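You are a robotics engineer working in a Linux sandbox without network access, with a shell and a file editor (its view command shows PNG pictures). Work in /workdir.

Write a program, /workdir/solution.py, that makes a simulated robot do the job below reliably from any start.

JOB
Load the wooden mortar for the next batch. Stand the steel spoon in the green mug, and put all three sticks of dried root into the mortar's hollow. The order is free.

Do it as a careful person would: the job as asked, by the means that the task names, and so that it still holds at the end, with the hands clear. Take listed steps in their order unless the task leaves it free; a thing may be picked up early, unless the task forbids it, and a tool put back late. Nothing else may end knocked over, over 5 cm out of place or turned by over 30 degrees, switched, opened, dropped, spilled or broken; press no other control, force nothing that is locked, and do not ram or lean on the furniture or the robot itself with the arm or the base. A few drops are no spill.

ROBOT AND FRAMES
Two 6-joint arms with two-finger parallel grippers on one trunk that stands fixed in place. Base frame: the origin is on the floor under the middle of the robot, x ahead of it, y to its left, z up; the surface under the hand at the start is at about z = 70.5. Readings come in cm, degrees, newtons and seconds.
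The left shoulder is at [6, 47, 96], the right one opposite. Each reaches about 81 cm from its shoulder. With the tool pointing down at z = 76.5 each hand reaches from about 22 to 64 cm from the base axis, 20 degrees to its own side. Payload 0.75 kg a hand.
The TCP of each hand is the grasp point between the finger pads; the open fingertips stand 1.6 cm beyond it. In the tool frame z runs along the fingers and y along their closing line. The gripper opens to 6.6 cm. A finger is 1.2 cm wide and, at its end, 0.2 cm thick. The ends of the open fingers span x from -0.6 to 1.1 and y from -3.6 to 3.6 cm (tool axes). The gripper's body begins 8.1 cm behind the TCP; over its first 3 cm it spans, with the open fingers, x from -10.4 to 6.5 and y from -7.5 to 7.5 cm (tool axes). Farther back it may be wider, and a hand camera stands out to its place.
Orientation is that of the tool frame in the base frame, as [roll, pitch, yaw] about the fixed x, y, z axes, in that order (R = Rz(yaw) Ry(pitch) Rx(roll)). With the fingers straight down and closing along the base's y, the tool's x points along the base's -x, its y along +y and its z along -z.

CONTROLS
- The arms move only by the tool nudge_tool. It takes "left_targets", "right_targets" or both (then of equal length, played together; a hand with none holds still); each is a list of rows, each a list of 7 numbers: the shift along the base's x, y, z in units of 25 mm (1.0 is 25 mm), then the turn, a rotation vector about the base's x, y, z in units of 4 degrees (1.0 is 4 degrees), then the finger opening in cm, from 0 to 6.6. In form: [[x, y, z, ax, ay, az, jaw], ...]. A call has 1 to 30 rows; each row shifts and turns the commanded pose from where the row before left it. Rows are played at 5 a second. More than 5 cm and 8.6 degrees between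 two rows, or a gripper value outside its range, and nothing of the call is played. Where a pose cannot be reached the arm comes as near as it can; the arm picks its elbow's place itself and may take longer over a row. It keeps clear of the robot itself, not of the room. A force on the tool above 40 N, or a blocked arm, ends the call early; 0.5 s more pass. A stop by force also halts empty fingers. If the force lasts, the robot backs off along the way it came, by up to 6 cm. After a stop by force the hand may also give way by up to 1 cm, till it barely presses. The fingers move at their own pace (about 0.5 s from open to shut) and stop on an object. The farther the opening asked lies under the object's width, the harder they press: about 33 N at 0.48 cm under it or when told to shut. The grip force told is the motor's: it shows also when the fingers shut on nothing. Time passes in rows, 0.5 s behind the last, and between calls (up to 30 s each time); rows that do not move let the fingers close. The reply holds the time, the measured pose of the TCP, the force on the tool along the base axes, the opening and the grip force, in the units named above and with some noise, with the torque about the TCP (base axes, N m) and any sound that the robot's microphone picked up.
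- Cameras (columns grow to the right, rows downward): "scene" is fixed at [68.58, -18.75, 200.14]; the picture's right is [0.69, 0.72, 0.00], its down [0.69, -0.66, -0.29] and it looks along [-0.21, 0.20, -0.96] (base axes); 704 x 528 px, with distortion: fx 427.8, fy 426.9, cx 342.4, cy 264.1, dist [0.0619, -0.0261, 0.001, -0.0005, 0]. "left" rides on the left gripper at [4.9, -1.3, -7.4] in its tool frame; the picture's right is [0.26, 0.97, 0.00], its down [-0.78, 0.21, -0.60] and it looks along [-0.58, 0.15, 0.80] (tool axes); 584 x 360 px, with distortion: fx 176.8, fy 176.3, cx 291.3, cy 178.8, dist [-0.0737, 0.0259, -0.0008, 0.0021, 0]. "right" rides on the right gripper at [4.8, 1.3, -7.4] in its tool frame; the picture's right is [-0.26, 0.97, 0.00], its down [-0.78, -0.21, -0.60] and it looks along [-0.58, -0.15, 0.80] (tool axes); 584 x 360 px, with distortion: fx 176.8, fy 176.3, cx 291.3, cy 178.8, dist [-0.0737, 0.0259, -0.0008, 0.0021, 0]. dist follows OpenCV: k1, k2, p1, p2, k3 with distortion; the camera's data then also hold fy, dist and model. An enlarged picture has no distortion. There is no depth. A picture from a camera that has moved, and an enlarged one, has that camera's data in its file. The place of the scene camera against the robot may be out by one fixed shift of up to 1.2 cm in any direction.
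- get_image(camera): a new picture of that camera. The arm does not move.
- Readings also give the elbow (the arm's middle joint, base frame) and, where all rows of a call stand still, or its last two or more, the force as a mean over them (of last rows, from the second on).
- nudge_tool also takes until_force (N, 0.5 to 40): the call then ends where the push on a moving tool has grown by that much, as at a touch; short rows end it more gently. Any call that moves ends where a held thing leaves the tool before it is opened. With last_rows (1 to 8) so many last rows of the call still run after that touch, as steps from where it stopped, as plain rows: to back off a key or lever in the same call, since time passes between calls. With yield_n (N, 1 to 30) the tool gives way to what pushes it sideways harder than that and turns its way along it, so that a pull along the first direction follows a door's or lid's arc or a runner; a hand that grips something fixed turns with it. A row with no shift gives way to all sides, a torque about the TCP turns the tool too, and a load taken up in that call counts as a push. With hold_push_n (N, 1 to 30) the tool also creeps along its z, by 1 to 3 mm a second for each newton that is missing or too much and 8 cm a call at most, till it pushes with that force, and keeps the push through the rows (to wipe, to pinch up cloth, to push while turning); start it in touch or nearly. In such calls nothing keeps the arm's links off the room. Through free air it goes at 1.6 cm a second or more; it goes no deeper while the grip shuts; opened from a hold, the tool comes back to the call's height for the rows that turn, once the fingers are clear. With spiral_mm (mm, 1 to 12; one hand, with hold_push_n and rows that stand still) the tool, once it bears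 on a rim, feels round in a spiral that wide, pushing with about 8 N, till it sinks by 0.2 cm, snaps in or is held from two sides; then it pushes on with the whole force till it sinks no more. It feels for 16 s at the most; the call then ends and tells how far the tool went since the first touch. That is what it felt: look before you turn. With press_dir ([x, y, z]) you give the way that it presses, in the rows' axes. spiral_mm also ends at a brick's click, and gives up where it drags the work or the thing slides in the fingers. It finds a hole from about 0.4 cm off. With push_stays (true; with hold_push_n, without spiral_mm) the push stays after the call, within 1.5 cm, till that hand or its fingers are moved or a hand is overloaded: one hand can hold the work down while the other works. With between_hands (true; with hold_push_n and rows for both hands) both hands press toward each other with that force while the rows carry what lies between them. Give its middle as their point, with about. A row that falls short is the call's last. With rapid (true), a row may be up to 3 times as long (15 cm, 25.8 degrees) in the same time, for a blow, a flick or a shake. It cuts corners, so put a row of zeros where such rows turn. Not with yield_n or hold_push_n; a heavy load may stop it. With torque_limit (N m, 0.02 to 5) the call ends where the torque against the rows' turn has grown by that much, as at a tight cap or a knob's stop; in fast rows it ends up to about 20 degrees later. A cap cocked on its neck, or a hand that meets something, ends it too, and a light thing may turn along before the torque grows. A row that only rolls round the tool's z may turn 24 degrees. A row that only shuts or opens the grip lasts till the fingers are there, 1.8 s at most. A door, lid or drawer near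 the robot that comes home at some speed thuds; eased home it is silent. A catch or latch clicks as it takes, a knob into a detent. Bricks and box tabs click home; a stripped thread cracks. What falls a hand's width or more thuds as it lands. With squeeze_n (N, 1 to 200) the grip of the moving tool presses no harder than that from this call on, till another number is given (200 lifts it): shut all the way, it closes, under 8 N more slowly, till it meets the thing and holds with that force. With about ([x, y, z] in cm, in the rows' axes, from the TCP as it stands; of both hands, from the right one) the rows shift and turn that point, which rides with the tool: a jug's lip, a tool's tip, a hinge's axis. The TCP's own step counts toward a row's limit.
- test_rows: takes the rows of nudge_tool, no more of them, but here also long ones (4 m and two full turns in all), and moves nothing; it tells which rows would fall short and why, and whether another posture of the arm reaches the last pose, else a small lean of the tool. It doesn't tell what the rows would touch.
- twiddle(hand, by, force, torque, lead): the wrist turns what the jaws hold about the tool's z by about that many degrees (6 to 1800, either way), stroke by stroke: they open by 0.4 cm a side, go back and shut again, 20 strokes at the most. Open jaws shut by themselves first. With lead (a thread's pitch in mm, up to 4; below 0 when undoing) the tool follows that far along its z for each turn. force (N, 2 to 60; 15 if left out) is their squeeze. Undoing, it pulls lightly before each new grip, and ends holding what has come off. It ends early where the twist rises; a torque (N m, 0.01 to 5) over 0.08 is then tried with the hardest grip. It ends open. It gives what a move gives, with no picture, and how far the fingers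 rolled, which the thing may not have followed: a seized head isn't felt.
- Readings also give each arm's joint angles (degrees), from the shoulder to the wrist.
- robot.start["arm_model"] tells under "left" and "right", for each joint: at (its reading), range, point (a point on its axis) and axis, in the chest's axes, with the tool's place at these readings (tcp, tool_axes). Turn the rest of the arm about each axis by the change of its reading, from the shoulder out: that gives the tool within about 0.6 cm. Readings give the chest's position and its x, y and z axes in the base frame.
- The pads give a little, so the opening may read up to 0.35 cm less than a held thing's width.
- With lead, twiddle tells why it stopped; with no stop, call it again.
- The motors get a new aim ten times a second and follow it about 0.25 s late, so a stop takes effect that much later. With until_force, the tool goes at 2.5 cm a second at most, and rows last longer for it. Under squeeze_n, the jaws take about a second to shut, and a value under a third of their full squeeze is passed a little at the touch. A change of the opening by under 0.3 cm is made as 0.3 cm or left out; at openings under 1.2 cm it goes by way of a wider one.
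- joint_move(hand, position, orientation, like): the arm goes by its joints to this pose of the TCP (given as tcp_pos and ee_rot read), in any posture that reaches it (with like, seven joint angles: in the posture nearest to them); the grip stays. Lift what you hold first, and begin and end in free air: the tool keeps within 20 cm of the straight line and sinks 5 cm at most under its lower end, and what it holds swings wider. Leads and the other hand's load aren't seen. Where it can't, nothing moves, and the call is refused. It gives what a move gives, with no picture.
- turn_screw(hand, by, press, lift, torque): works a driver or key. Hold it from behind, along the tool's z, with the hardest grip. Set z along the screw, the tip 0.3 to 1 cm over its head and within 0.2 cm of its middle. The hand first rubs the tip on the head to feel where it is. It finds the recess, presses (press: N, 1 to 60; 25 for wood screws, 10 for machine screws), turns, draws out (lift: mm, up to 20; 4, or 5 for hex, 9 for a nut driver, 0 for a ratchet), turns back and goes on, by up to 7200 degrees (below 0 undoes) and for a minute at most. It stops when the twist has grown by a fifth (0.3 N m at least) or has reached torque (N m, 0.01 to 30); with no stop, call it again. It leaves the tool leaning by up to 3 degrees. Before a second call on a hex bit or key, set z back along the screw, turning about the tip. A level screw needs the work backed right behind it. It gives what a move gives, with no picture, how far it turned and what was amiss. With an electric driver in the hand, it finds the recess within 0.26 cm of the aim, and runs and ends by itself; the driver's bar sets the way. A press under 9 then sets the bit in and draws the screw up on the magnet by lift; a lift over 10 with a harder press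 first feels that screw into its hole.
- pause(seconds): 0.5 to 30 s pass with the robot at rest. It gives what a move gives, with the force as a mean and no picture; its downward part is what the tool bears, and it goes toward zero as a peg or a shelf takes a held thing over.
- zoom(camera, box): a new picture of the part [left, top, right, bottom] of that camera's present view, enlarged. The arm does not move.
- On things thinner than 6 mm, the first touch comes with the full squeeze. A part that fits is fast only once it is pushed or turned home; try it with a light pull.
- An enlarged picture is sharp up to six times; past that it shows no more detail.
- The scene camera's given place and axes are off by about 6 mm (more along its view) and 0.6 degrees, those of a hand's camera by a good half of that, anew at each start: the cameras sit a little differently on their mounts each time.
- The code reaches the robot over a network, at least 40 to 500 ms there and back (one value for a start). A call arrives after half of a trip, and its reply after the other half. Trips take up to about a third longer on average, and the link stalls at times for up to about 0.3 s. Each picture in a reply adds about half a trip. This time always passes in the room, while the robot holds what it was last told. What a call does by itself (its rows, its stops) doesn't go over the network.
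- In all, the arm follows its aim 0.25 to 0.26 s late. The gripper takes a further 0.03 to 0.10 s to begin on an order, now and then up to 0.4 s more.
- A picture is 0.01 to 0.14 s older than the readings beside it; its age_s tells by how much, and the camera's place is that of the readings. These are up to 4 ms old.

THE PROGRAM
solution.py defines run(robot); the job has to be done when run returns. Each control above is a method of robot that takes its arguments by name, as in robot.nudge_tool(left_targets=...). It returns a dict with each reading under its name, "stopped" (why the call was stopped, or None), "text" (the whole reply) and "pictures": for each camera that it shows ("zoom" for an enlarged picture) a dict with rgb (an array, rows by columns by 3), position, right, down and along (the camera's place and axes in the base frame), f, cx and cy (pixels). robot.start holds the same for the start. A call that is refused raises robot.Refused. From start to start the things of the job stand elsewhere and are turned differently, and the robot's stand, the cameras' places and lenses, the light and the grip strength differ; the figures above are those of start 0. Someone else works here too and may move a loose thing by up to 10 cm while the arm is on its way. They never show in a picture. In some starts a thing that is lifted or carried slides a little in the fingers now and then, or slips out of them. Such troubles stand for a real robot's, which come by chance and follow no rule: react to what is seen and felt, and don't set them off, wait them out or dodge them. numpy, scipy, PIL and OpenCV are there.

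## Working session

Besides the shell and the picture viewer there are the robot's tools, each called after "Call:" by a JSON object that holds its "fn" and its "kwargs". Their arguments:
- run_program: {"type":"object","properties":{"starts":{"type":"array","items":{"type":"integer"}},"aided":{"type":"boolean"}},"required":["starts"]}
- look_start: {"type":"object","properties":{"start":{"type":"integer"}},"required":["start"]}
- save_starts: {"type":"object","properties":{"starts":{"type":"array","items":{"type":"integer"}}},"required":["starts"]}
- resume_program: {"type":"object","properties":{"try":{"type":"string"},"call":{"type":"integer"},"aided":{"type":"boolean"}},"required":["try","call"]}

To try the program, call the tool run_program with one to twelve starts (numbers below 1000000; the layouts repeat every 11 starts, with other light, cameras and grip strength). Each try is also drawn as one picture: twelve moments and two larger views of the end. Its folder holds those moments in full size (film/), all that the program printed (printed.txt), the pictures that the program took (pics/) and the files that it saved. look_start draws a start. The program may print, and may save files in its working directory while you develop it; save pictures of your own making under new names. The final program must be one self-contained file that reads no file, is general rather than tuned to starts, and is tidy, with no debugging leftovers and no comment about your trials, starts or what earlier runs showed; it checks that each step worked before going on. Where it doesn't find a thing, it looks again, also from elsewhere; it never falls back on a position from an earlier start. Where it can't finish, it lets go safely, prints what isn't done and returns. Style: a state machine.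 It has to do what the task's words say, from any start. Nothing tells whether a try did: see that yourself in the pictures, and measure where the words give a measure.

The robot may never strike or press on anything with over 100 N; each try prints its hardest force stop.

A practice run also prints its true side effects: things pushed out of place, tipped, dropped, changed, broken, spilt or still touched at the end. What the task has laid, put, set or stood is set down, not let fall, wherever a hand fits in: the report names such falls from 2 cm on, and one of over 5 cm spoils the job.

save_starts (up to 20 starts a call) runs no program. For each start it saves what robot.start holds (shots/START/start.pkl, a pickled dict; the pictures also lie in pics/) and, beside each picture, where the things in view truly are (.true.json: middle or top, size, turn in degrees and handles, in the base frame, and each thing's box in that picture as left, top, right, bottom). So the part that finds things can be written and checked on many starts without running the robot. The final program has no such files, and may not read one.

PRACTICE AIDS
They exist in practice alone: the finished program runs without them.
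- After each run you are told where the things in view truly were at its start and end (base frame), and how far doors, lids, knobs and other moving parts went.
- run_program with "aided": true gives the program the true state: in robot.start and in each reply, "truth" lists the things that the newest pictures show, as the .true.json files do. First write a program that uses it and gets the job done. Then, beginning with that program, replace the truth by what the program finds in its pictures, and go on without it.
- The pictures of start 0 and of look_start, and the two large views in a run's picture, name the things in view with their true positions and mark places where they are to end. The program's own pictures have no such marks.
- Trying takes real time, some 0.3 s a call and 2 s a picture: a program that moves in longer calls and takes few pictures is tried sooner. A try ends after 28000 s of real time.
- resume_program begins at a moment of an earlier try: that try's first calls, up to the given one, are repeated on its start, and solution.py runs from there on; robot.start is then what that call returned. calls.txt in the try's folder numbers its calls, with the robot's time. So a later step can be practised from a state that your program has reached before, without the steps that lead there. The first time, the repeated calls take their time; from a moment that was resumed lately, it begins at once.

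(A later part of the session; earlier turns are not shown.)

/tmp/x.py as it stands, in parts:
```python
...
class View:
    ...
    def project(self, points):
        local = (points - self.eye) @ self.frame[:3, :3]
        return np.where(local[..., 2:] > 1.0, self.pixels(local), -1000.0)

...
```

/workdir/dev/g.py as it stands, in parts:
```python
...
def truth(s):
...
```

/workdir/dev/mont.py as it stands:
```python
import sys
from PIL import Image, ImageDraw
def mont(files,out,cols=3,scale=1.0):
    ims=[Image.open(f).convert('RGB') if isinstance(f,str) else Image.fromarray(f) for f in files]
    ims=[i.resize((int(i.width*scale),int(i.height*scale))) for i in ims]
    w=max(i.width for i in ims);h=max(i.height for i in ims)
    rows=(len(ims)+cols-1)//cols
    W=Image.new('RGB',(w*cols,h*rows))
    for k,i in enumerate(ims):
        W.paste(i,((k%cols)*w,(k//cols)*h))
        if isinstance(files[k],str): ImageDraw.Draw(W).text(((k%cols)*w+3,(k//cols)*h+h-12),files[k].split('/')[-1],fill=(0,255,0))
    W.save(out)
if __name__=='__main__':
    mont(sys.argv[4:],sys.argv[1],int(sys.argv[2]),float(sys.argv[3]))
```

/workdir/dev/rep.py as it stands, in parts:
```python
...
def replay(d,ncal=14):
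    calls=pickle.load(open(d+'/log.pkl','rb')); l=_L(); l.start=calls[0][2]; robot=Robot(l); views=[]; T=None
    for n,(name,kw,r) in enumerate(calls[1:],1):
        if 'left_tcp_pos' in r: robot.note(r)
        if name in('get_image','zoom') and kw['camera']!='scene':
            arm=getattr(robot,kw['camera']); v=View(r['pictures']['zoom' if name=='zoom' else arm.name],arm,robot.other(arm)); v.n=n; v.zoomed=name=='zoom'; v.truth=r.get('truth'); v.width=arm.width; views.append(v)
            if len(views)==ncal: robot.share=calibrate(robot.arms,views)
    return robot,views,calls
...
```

```bash
cd /workdir && cat dev/parts/c_view.py dev/logger.py dev/rep.py dev/t_data.py
```

```text
# ----------------------------------------------------------------------------------- cameras

# Cross sections of a finger in the tool's axes: z, half width in x, inner and outer y beyond half the opening.
FINGER_SECTIONS = ((1.6, 0.55, 0.0, 0.25), (-3.6, 2.0, 0.5, 2.1), (-5.2, 2.75, 0.6, 2.55), (-7.8, 2.0, 0.6, 2.7))
FINGER = np.array([[[x, y, z] for x in (-half, half) for y in (inner, outer)] for z, half, inner, outer in FINGER_SECTIONS])


class View:
    """One picture of a hand camera, with the camera's pose corrected by the arm's calibration."""

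    def __init__(self, picture, arm, other):
        self.rgb = np.ascontiguousarray(picture["rgb"], dtype=np.uint8)
        self.size = self.rgb.shape[1::-1]
        self.focal = np.array([picture["f"], picture.get("fy", picture["f"])], float)
        self.centre = np.array([picture["cx"], picture["cy"]], float)
        self.distortion = np.array(picture.get("dist", np.zeros(5)), float)
        u, _, vt = np.linalg.svd(np.array([picture["right"], picture["down"], picture["along"]], float).T)
        self.reading = pose(picture["position"], u @ vt)
        self.arm, self.angles = arm, arm.angles
        self.free = self.beside_fingers(inverse(self.reading) @ arm.reading, arm.width)
        self.place()

    def placed(self, offset, mount):
        return self.arm.correction(self.angles, offset) @ self.reading @ mount

    def place(self):
        self.frame = self.placed(self.arm.offset, self.arm.mount)
        self.eye = self.frame[:3, 3]

    def pixels(self, local):
        """Pixel positions of points given in the camera's axes."""
        depth = np.maximum(local[..., 2], 1e-3)
        x, y = np.clip(local[..., 0] / depth, -6, 6), np.clip(local[..., 1] / depth, -6, 6)
        k1, k2, p1, p2, k3 = self.distortion
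        r2 = np.minimum(x * x + y * y, 5.0)
        gain = 1 + r2 * (k1 + r2 * (k2 + r2 * k3))
        return np.stack([x * gain + 2 * p1 * x * y + p2 * (r2 + 2 * x * x),
                         y * gain + 2 * p2 * x * y + p1 * (r2 + 2 * y * y)], -1) * self.focal + self.centre

    def project(self, points):
        local = (points - self.eye) @ self.frame[:3, :3]
        return np.where(local[..., 2:] > 1.0, self.pixels(local), -1000.0)

    def directions(self, pixels):
        """Lines of sight of pixels in the camera's axes, with a depth of 1."""
        matrix = np.array([[self.focal[0], 0, self.centre[0]], [0, self.focal[1], self.centre[1]], [0, 0, 1]])
        flat = cv2.undistortPointsIter(np.asarray(pixels, float).reshape(-1, 1, 2), matrix, self.distortion,
                                       None, None, (3, 40, 1e-6)).reshape(-1, 2)
        return np.column_stack([flat, np.ones(len(flat))])

    def beside_fingers(self, tool, width):
        """Mask of the pixels that the hand's own fingers leave free."""
        mask = np.full(self.size[::-1], 255, np.uint8)
        for side, k in itertools.product((-1, 1), range(len(FINGER) - 1)):
            corners = (FINGER[k:k + 2].reshape(-1, 3) + [0, width / 2, 0]) * [1, side, 1]
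            grown = (corners[:, None] + 0.25 * np.vstack([np.eye(3), -np.eye(3)])).reshape(-1, 3)
            outline = cv2.convexHull(self.pixels(apply(tool, grown)).astype(np.int32))
            cv2.fillConvexPoly(mask, outline, 0)
        return mask


def keypoints(view):
    grey = cv2.createCLAHE(2.0, (6, 4)).apply(cv2.cvtColor(view.rgb, cv2.COLOR_RGB2GRAY))
    mask = cv2.erode(view.free, np.ones((9, 9), np.uint8))
    points, looks = cv2.SIFT_create(1200, contrastThreshold=0.012, enable_precise_upscale=True).detectAndCompute(grey, mask)
    if len(points) < 20:
        return None
    return view.directions([point.pt for point in points]), np.sqrt(looks / looks.sum(1, keepdims=True))


def matches(first, second):
    """Lines of sight in two pictures that show the same points."""
    similar = first[1] @ second[1].T
    best = np.argpartition(-similar, 1, axis=1)[:, :2]
    distance = np.sqrt(np.maximum(2 - 2 * np.take_along_axis(similar, best, 1), 0))
    good = distance[:, 0] < 0.75 * distance[:, 1]
    a, b = first[0][good], second[0][best[good, 0]]
    if len(a) < 15:
        return None
    _, inliers = cv2.findEssentialMat(a[:, :2].copy(), b[:, :2].copy(), np.eye(3), cv2.RANSAC, 0.999, 0.006)
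    if inliers is None or inliers.sum() < 12:
        return None
    keep = np.flatnonzero(inliers)
    keep = keep[np.linspace(0, len(keep) - 1, min(len(keep), 120)).astype(int)]
    return unit(a[keep]), unit(b[keep])


def calibrate(arms, views):
    """Find the joints' offsets and the cameras' mounts under which the pictures agree.

    Lines of sight of the same point have to meet, and those of the table have to meet at its height.
    Returns the share of the matches that agree in the end.
    """
    found = [keypoints(view) for view in views]
    pairs = [(i, j, matches(found[i], found[j])) for i, j in itertools.combinations(range(len(views)), 2)
             if found[i] and found[j]]
    pairs = [pair for pair in pairs if pair[2]]
    if len(pairs) < len(views):
        return 0.0
    first, second = (np.concatenate([[pair[k]] * len(pair[2][0]) for pair in pairs]) for k in (0, 1))
    sight = [np.vstack([pair[2][k] for pair in pairs]) for k in (0, 1)]
    spread = np.tile([1.5, 0.4, 0.4, 3.0, 2.0, 2.0, 0.2, 0.2, 0.2, 0.25, 0.25, 0.25], len(arms))

    def unpack(x):
        return {arm: (part[:6], pose(part[6:9], turn_of(part[9:])))
                for arm, part in zip(arms, (x * spread).reshape(-1, 12))}

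    def meet(x):
        """Angle by which each two lines of sight miss, where they meet, and how sharp its height is."""
        guess = unpack(x)
        frames = np.array([view.placed(*guess[view.arm]) for view in views])
        a, b = (np.einsum("nij,nj->ni", frames[k, :3, :3], rays) for k, rays in zip((first, second), sight))
        base = frames[second, :3, 3] - frames[first, :3, 3]
        across_a, across_b = np.cross(base, a), np.cross(base, b)
        miss = (across_a * b).sum(1) / np.sqrt((across_a**2 + across_b**2).sum(1) + 1e-6)
        normal = np.cross(a, b)
        sine = np.maximum(norm(normal), 1e-4)
        far = (across_b * normal).sum(1) / sine**2
        return miss, frames[first, :3, 3] + a * far[:, None], np.abs(far * a[:, 2]) / sine + 1.0

    def residuals(x, weight, on_table):
        miss, point, blur = meet(x)
        return np.concatenate([miss * weight, (point[:, 2] - TABLE) / blur * on_table, x])

    x = np.zeros(len(spread))
    for tolerance, band in ((0.03, 0), (0.012, 0), (0.006, 0), (0.003, 0), (0.003, 2.0), (0.002, 1.0),
                            (0.002, 0.5), (0.002, 0.3), (0.002, 0.3), (0.002, 0.3)):
        miss, point, blur = meet(x)
        weight = 120.0 / (1 + (miss / tolerance)**2)
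        height = point[:, 2] - TABLE
        near = (blur < 200) & (np.abs(height) < 3) & (point[:, 0] > 25) & (point[:, 0] < 90) & (np.abs(point[:, 1]) < 60)
        on_table = weight * near / (1 + (height / band)**2) if band else 0.0
        now = residuals(x, weight, on_table)
        slopes = np.column_stack([(residuals(x + 1e-3 * step, weight, on_table) - now) / 1e-3 for step in np.eye(len(x))])
        x = x - np.linalg.solve(slopes.T @ slopes, slopes.T @ now)
    for arm, (offset, mount) in unpack(x).items():
        arm.offset, arm.mount = offset, mount
    for view in views:
        view.place()
    return float(np.mean(np.abs(meet(x)[0]) < 0.004))


import pickle as _pickle, time as _time, traceback as _tb
class _Log:
    def __init__(s, link):
        s.link=link; s.start=link.start; s.Refused=link.Refused; s.calls=[('start',{},link.start)]
    def __getattr__(s,name):
        f=getattr(s.link,name)
        def call(**kw):
            r=f(**kw); s.calls.append((name,kw,r)); return r
        return call
_run=run
_NOTES=open('notes.txt','w')
_LOG=None
def dbg(*a):
    n=len(_LOG.calls)-1 if _LOG else 0
    with np.printoptions(precision=2,suppress=True,linewidth=200): print(f'[{n}]',*a,file=_NOTES,flush=True)
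def run(link):
    global _LOG
    _LOG=L=_Log(link); t=_time.process_time()
    try: _run(L)
    finally:
        dbg('cpu',_time.process_time()-t)
        _pickle.dump(L.calls,open('log.pkl','wb'))
import sys,pickle,glob,os,json,time; sys.path.insert(0,'/workdir/dev')
def dbg(*a):
    with np.printoptions(precision=2,suppress=True,linewidth=200): print(*a)
for _p in sorted(glob.glob('/workdir/dev/parts/*.py')): exec(compile(open(_p).read(),_p,'exec'))
from mont import mont
from g import truth
np.set_printoptions(precision=2,suppress=True,linewidth=220)
class _L: pass
def replay(d,ncal=14):
    calls=pickle.load(open(d+'/log.pkl','rb')); l=_L(); l.start=calls[0][2]; robot=Robot(l); views=[]; T=None
    for n,(name,kw,r) in enumerate(calls[1:],1):
        if 'left_tcp_pos' in r: robot.note(r)
        if name in('get_image','zoom') and kw['camera']!='scene':
            arm=getattr(robot,kw['camera']); v=View(r['pictures']['zoom' if name=='zoom' else arm.name],arm,robot.other(arm)); v.n=n; v.zoomed=name=='zoom'; v.truth=r.get('truth'); v.width=arm.width; views.append(v)
            if len(views)==ncal: robot.share=calibrate(robot.arms,views)
    return robot,views,calls
def startof(d): return int(d.rstrip('/').split('start')[-1])
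def rect(v,frame,xr,yr,res,gamma=0.7,grid=None):
    u,w=np.meshgrid(np.arange(xr[0],xr[1],res),np.arange(yr[1],yr[0],-res))
    m=v.project(apply(frame,np.stack([u,w,0*u],-1))).astype(np.float32)
    im=cv2.remap(v.rgb,m[...,0],m[...,1],cv2.INTER_LINEAR); ok=cv2.remap(v.free,m[...,0],m[...,1],cv2.INTER_NEAREST)
    im=(255*(im/255.)**gamma).astype(np.uint8); im[ok==0]//=3
    if grid:
        for a in np.arange(np.ceil(xr[0]/grid)*grid,xr[1],grid):
            for b in np.arange(np.ceil(yr[0]/grid)*grid,yr[1],grid): cv2.circle(im,(int(round((a-xr[0])/res)),int(round((yr[1]-b)/res))),1,(255,0,0) if a and b else (0,255,255),-1)
    return im
def tpose(t,z=None):
    c=list(t['centre']); c[2]=c[2] if z is None else z; return pose(c,rot(2,t['yaw']))

SURVEY = (
    ((36, 42, 106, 0, 0), (38, -46, 108, 0, 0)),
    ((32, 16, 110, 0, 0), (42, -38, 98, -20, 15)),
    ((46, 12, 104, 0, 14), (34, -36, 104, 70, 10)),
    ((36, 2, 103, -40, 20), (44, -36, 108, 0, -5)),
    ((42, 32, 108, 10, 25), (30, -18, 110, 0, 0)),
    ((40, 32, 97, -80, 0), (48, -16, 106, 10, 16)),
    ((36, 34, 95, 0, 0), (36, -4, 105, 40, 12)),
)
def settle(robot,arm,goal):
    for k in range(4):
        sh,tu=difference(arm.tool,goal); dbg('settle',k,sh,tu)
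        if norm(sh)<0.15 and norm(tu)<1: break
        robot.follow({arm:[arm.solve(goal)]})
def run(link):
    robot=Robot(link); views=[]
    for pair in SURVEY:
        paths={}
        for arm,(x,y,z,yaw,pitch) in zip(robot.arms,pair):
            q=arm.solve(pose((x,y,z),hand_turn(yaw,pitch)))
            paths[arm]=arm.sweep(arm.q,q,4.0)
        robot.follow(paths)
        views+=[robot.picture(a) for a in robot.arms]
    dbg(calibrate(robot.arms,views),[a.offset for a in robot.arms])
    T={}
    for c in link.calls:
        for t in c[2].get('truth',[]): T[t['name']]=t
    R=robot.right; m=T['wooden mortar']; F=pose(m['centre'],rot(2,m['yaw']))
    c=min([apply(F,[x,y,6.3]) for x,y in((13.5,-5),(-13.5,-5),(-13.5,5))],key=lambda c:norm(c-R.shoulder))
    P=pose(c+[0,0,3.6],hand_turn(0))
    if R.solve(shifted(P,[0,0,8])) is None: return
    robot.follow({R:R.sweep(R.q,R.solve(shifted(P,[0,0,8])),3)},jaw=0); robot.follow({R:R.line(R.q,P,2)}); settle(robot,R,P)
    dbg('F',R.force); dbg(robot.follow({R:R.line(R.q,shifted(P,[0,0,-3.5]),.5)},until_force=5)); dbg('touch',apply(inverse(F),R.tool[:3,3])+[0,0,76.7-1.6],R.force)
    robot.pause(0.5); dbg('after',R.tool[2,3]-1.6,R.force)
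    robot.follow({R:R.line(R.q,P,1)}); settle(robot,R,P)
```

```bash
cd /workdir && cat dev/g.py dev/mont.py; ls runs; cat runs/006_start22/notes.txt; cat runs/006_start22/printed.txt | head -40; ls runs/006_start22; python3 -c "
import json,glob
print(open(glob.glob('shots/0/pics/*scene*.true.json')[0]).read()[:3000])"
```

```text
import numpy as np, cv2, json, pickle
from scipy.spatial.transform import Rotation as Rot
from PIL import Image
def RZ(a): return Rot.from_euler('z',a,degrees=True).as_matrix()
def RY(a): return Rot.from_euler('y',a,degrees=True).as_matrix()
def RX(a): return Rot.from_euler('x',a,degrees=True).as_matrix()
DOWN=np.diag([-1.,1,-1])
class Cam:
    def __init__(s,p):
        s.rgb=p.get('rgb'); s.pos=np.array(p['position'],float)
        R=np.array([p['right'],p['down'],p['along']],float).T
        u,_,vt=np.linalg.svd(R); s.R=u@vt
        s.K=np.array([[p['f'],0,p['cx']],[0,p.get('fy',p['f']),p['cy']],[0,0,1.]])
        s.d=np.array(p.get('dist',[0]*5),float)
    def proj(s,P):
        P=np.asarray(P,float); c=(P-s.pos)@s.R
        z=np.maximum(c[...,2],1e-3); x=c[...,0]/z;y=c[...,1]/z
        r2=np.minimum(x*x+y*y,9);k1,k2,p1,p2,k3=s.d
        g=1+k1*r2+k2*r2**2+k3*r2**3
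        xd=x*g+2*p1*x*y+p2*(r2+2*x*x); yd=y*g+p1*(r2+2*y*y)+2*p2*x*y
        return np.stack([s.K[0,0]*xd+s.K[0,2],s.K[1,1]*yd+s.K[1,2]],-1)
    def norm(s,uv):
        uv=np.asarray(uv,float).reshape(-1,1,2)
        return cv2.undistortPointsIter(uv,s.K,s.d,None,None,(3,50,1e-7)).reshape(-1,2)
    def ray(s,uv):
        n=s.norm(uv); d=np.c_[n,np.ones(len(n))]@s.R.T
        return d/np.linalg.norm(d,axis=1)[:,None]
    def hit(s,uv,z):
        d=s.ray(uv); return s.pos+d*((z-s.pos[2])/d[:,2])[:,None]
    def top(s,c,z,size,res,yaw=0):
        u,v=np.meshgrid(np.arange(-size[0]/2,size[0]/2,res),np.arange(size[1]/2,-size[1]/2,-res))
        P=np.stack([u,v,0*u],-1)@RZ(yaw).T+[c[0],c[1],z]
        m=s.proj(P).astype(np.float32)
        return cv2.remap(s.rgb,m[...,0],m[...,1],cv2.INTER_CUBIC)
def load(path):
    p=json.load(open(path[:-4]+'.json')); p['rgb']=np.array(Image.open(path).convert('RGB')); return Cam(p)
def truth(s):
    T={}
    for c in ['scene','left','right']:
        for t in json.load(open(f'/workdir/shots/{s%11}/pics/000_{c}.true.json'))['things']:
            T[(t['name'],tuple(t['centre']))]=t
    o={'sticks':[]}
    for t in T.values():
        if 'stick' in t['name']: o['sticks'].append(t)
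        else: o[t['name'].split()[-1]]=t
    return o
import sys
from PIL import Image, ImageDraw
def mont(files,out,cols=3,scale=1.0):
    ims=[Image.open(f).convert('RGB') if isinstance(f,str) else Image.fromarray(f) for f in files]
    ims=[i.resize((int(i.width*scale),int(i.height*scale))) for i in ims]
    w=max(i.width for i in ims);h=max(i.height for i in ims)
    rows=(len(ims)+cols-1)//cols
    W=Image.new('RGB',(w*cols,h*rows))
    for k,i in enumerate(ims):
        W.paste(i,((k%cols)*w,(k//cols)*h))
        if isinstance(files[k],str): ImageDraw.Draw(W).text(((k%cols)*w+3,(k//cols)*h+h-12),files[k].split('/')[-1],fill=(0,255,0))
    W.save(out)
if __name__=='__main__':
    mont(sys.argv[4:],sys.argv[1],int(sys.argv[2]),float(sys.argv[3]))
002_start0
003_start0
003_start1
003_start14
004_start6
004_start8
005_start6
005_start8
006_start22
006_start23
006_start24
006_start25
006_start26
006_start27
006_start28
006_start29
006_start30
006_start31
006_start32
006_start33
[21] 0.9845220030349013 [array([-0.82,  0.15,  0.09,  1.51,  0.93, -0.38]), array([ 1.92,  0.13,  0.  , -4.6 , -1.54, -2.26])]
[23] settle 0 [0.22 0.13 0.47] [ 0.46 -0.62  0.05]
[24] settle 1 [-0.46 -0.43 -0.55] [-0.7   0.8  -0.14]
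[25] settle 2 [0.31 0.35 0.43] [ 0.94 -0.54  0.23]
[26] settle 3 [-0.23 -0.33 -0.32] [-0.93  0.51  0.14]
[27] F [ 2.2 -0.6  4.2]
[28] stopped in row 6 (right hand): the force on the tool changed by as much as was asked; the commanded pose now lies on the row's line, as far along as the tool got
[28] touch [13.89 -5.19 83.07] [-5.4 -5.9 -1.9]
[29] after 83.08198514804599 [-2.1 -3.8 -0.5]
[30] settle 0 [-0.18 -0.21 -0.07] [-0.35  0.34 -0.2 ]
[31] settle 1 [0.3  0.31 0.23] [ 0.5  -0.41 -0.24]
[32] settle 2 [-0.28 -0.3  -0.31] [-0.45  0.38  0.13]
[33] settle 3 [0.25 0.25 0.25] [ 0.28 -0.21  0.05]
[34] cpu 2.385170278
calls.txt
film
film.png
log.pkl
notes.txt
pics
printed.txt
solution.py
{"time_s": 0.0, "things": [{"name": "steel spoon", "centre": [42.7, -24.2, 83.8], "size": [18.9, 3.9, 1.8], "yaw": -102.0, "tilt": 17, "foot_top_z": [82.4, 85.3], "handles": [[43.2, -21.7, 83.8]], "box": [229, 318, 293, 357]}, {"name": "mug", "centre": [40.3, -49.7, 75.2], "size": [11.6, 7.8, 9.5], "yaw": -86.0, "tilt": 0, "foot_top_z": [70.5, 80.0], "handles": [[40.7, -55.0, 76.0]], "box": [171, 378, 214, 417]}, {"name": "phone stand", "centre": [77.0, 61.4, 89.5], "size": [13.8, 13.8, 38.0], "yaw": 22.0, "tilt": 0, "foot_top_z": [70.5, 108.5], "box": [517, 172, 615, 254]}, {"name": "stick of dried root", "centre": [28.7, 18.5, 71.6], "size": [9.8, 3.2, 2.2], "yaw": -77.0, "tilt": 0, "foot_top_z": [70.5, 72.7], "box": [329, 206, 350, 232]}, {"name": "wooden mortar", "centre": [35.5, -13.0, 76.7], "size": [36.0, 23.2, 12.5], "yaw": -102.0, "tilt": 0, "foot_top_z": [70.5, 83.0], "box": [203, 231, 349, 362]}, {"name": "stick of dried root", "centre": [42.0, 19.0, 71.7], "size": [9.8, 3.2, 2.4], "yaw": -90.0, "tilt": 0, "foot_top_z": [70.5, 72.9], "box": [355, 232, 382, 258]}, {"name": "stick of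 dried root", "centre": [38.3, 44.4, 71.6], "size": [9.7, 3.4, 2.3], "yaw": -150.0, "tilt": 0, "foot_top_z": [70.5, 72.8], "box": [401, 181, 431, 195]}]}
```

View /workdir/start0/pics/000_scene.png

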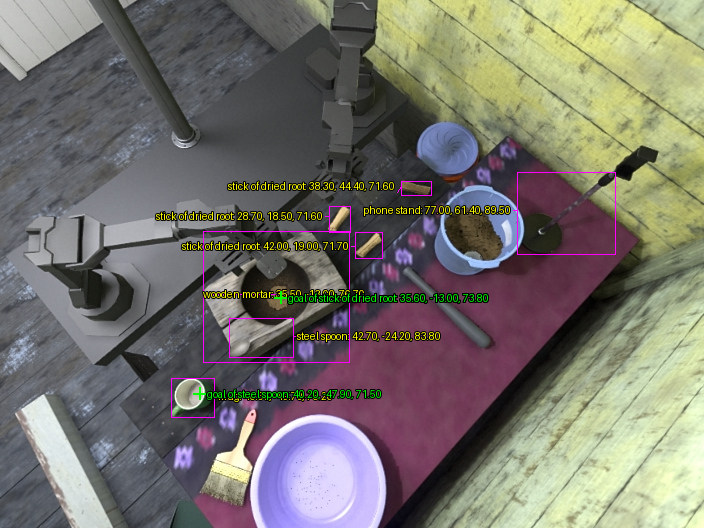

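```bash
cd /workdir && cat > dev/cache.py <<'E'
exec(open('/workdir/dev/rep.py').read())
def mosaic(views,z,xr=(20,90),yr=(-65,62),res=0.25):
    u,w=np.meshgrid(np.arange(yr[1],yr[0],-res),np.arange(xr[1],xr[0],-res)); P=np.stack([w,u,0*u+z],-1); S=[]
    for v in views:
        m=v.project(P).astype(np.float32); im=cv2.remap(v.rgb,m[...,0],m[...,1],cv2.INTER_LINEAR).astype(np.float32); ok=cv2.remap(v.free,m[...,0],m[...,1],cv2.INTER_NEAREST)
        im[ok==0]=np.nan; S.append(im)
    import warnings; warnings.simplefilter('ignore')
    return np.nan_to_num(np.nanmedian(S,0)).astype(np.uint8)
if __name__=='__main__':
    ims=[]
    for s in range(22,34):
        r,vs,c=replay(f'runs/006_start{s}'); print(s,r.share)
        ims.append(mosaic(vs,71.6))
    mont(ims,'v/m1.png',3,1)
E
python3 dev/cache.py; python3 - <<'E'
exec(open('/workdir/dev/rep.py').read())
for s in range(11):
    T=truth(s); print(s,'mortar',T['mortar']['centre'][:2],T['mortar']['yaw'],'spoon',T['spoon']['centre'],T['spoon']['yaw'],'mug',T['mug']['centre'][:2],T['mug']['yaw'],[(t['centre'][:2],t['yaw']) for t in T['sticks']])
E
```

```text
22 0.9845220030349013
23 0.9739190116678106
24 0.977668433005299
25 0.9489194499017681
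26 0.9500604107933951
27 0.978021978021978
28 0.966236722306525
29 0.9595323741007195
30 0.9762303314362236
31 0.9229857819905213
32 0.9803921568627451
33 0.9681323114158935
0 mortar [35.5, -13.0] -102.0 spoon [42.7, -24.2, 83.8] -102.0 mug [40.3, -49.7] -86.0 [([28.7, 18.5], -77.0), ([42.0, 19.0], -90.0), ([38.3, 44.4], -150.0)]
1 mortar [42.9, -8.7] -133.0 spoon [43.3, -22.1, 83.8] -133.0 mug [38.7, -42.8] -103.0 [([37.6, 25.9], 129.0), ([47.3, 28.2], 61.0), ([39.3, 36.9], -179.0)]
2 mortar [43.1, 8.1] 179.0 spoon [33.5, -1.2, 83.8] 179.0 mug [41.6, -32.3] 52.0 [([32.5, 36.8], 175.0), ([35.8, 25.3], -168.0), ([44.0, 47.2], 86.0)]
3 mortar [44.4, -6.0] 16.0 spoon [51.1, 5.6, 83.8] 16.0 mug [41.3, -31.9] -87.0 [([44.1, 26.3], -70.0), ([50.8, 19.5], 85.0), ([44.7, 40.5], -96.0)]
4 mortar [40.4, -8.6] -80.0 spoon [51.3, -16.4, 83.8] -80.0 mug [46.6, -43.5] 62.0 [([38.8, 26.5], 29.0), ([47.0, 24.0], -90.0), ([43.3, 42.1], 104.0)]
5 mortar [39.0, -21.4] -9.0 spoon [49.8, -13.6, 83.8] -8.0 mug [44.9, -51.3] -141.0 [([39.1, 14.6], -53.0), ([50.3, 14.1], 89.0), ([46.5, 27.3], 70.0)]
6 mortar [43.6, -10.1] -85.0 spoon [53.7, -18.8, 83.8] -85.0 mug [45.0, -37.6] 7.0 [([36.6, 14.0], -10.0), ([47.0, 14.0], -90.0), ([35.7, 33.7], 78.0)]
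7 mortar [44.5, -8.8] -159.0 spoon [38.9, -20.9, 83.8] -159.0 mug [46.2, -43.8] -22.0 [([35.0, 21.5], 136.0), ([47.9, 21.4], 122.0), ([40.2, 37.7], 102.0)]
8 mortar [40.9, -12.1] -5.0 spoon [51.1, -3.6, 83.8] -5.0 mug [45.0, -38.4] 84.0 [([37.1, 19.2], 69.0), ([46.5, 25.8], -140.0), ([43.0, 40.9], -105.0)]
9 mortar [43.0, -8.6] -173.0 spoon [34.6, -19.0, 83.8] -173.0 mug [37.6, -43.2] -93.0 [([39.1, 27.8], 36.0), ([47.1, 19.0], -90.0), ([48.9, 34.9], -86.0)]
10 mortar [34.5, -5.1] -88.0 spoon [44.2, -14.2, 83.8] -88.0 mug [34.3, -44.0] -65.0 [([30.0, 23.2], 63.0), ([44.1, 25.0], -75.0), ([38.6, 33.3], 1.0)]
```

View /workdir/v/m1.png

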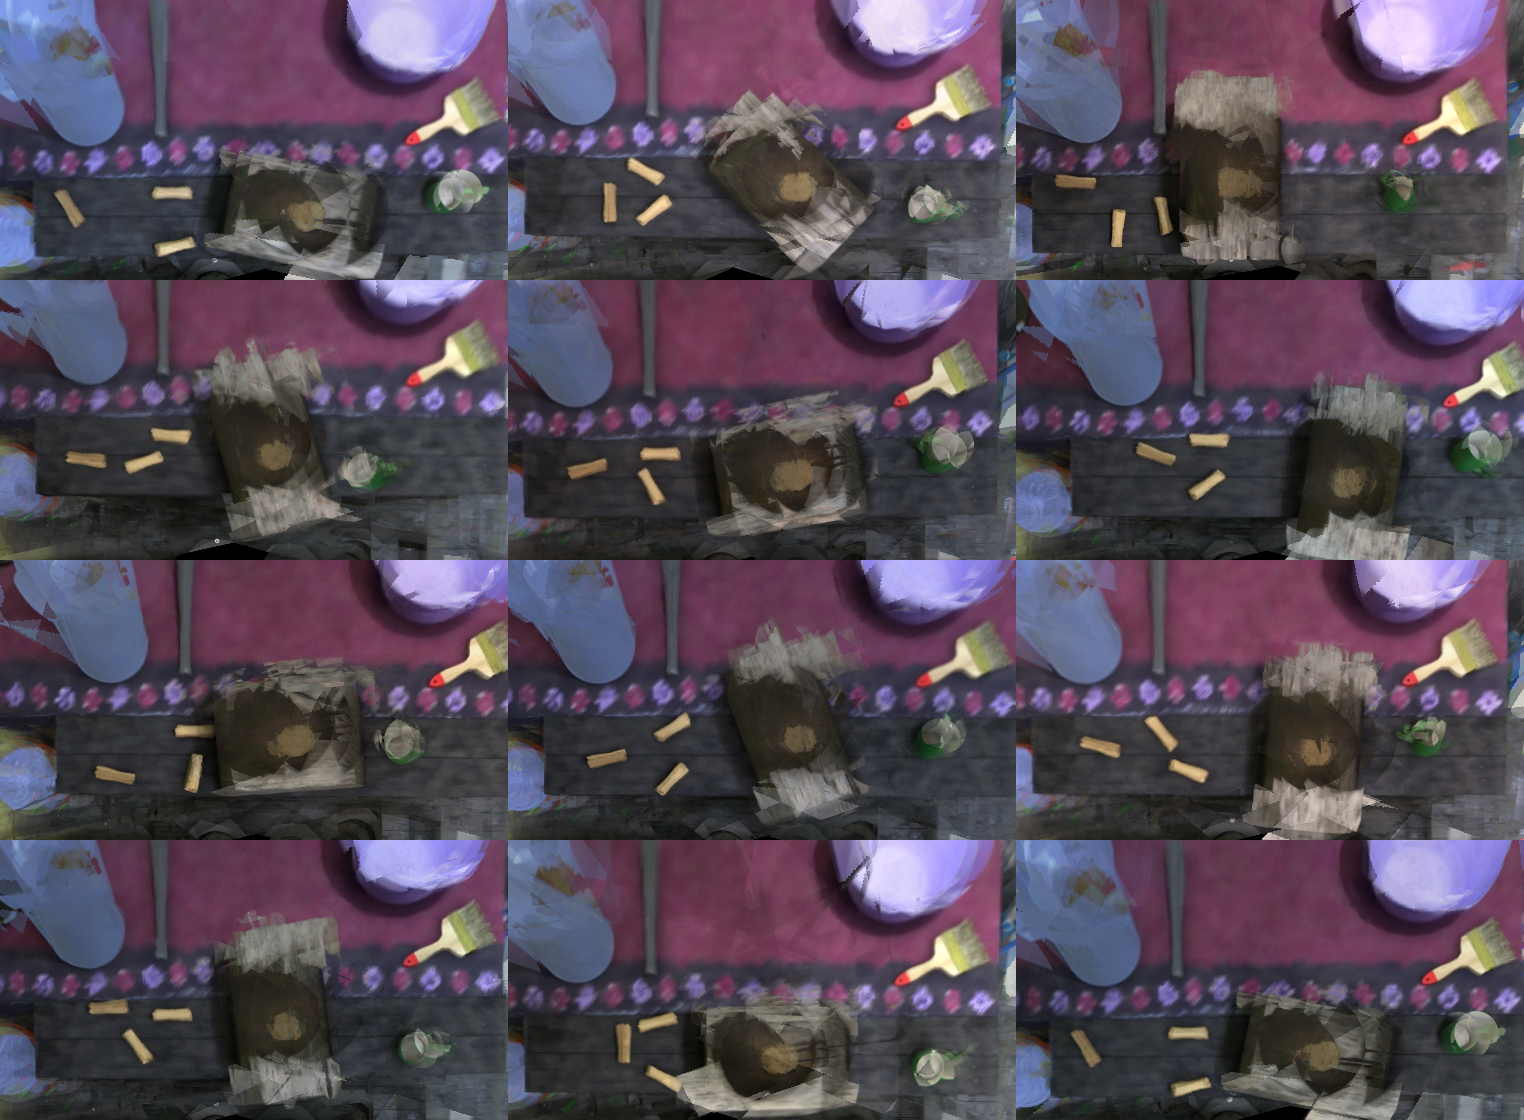

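```bash
cd /workdir && cat > /tmp/a.py <<'E'
exec(open('/workdir/dev/cache.py').read().split("if __name__")[0])
import pickle
D={}
ims=[]
for s in range(22,34):
    r,vs,c=replay(f'runs/006_start{s}'); D[s]=[(a.offset,a.mount) for a in r.arms]
    m=truth(s)['mortar']['centre']
    im=mosaic(vs,83.4,(m[0]-24,m[0]+24),(m[1]-24,m[1]+24),0.125); ims.append((255*(im/255.)**0.7).astype(np.uint8))
pickle.dump(D,open('dev/cal.pkl','wb'))
mont(ims,'v/m1.png',4,1)
E
python3 /tmp/a.py; python3 dev/mont.py v/m2.png 3 0.9 $(ls runs/006_start23/pics/*right.png | tail -7) $(ls runs/006_start23/pics/*left.png | tail -5)
```

```text
(no output)
```

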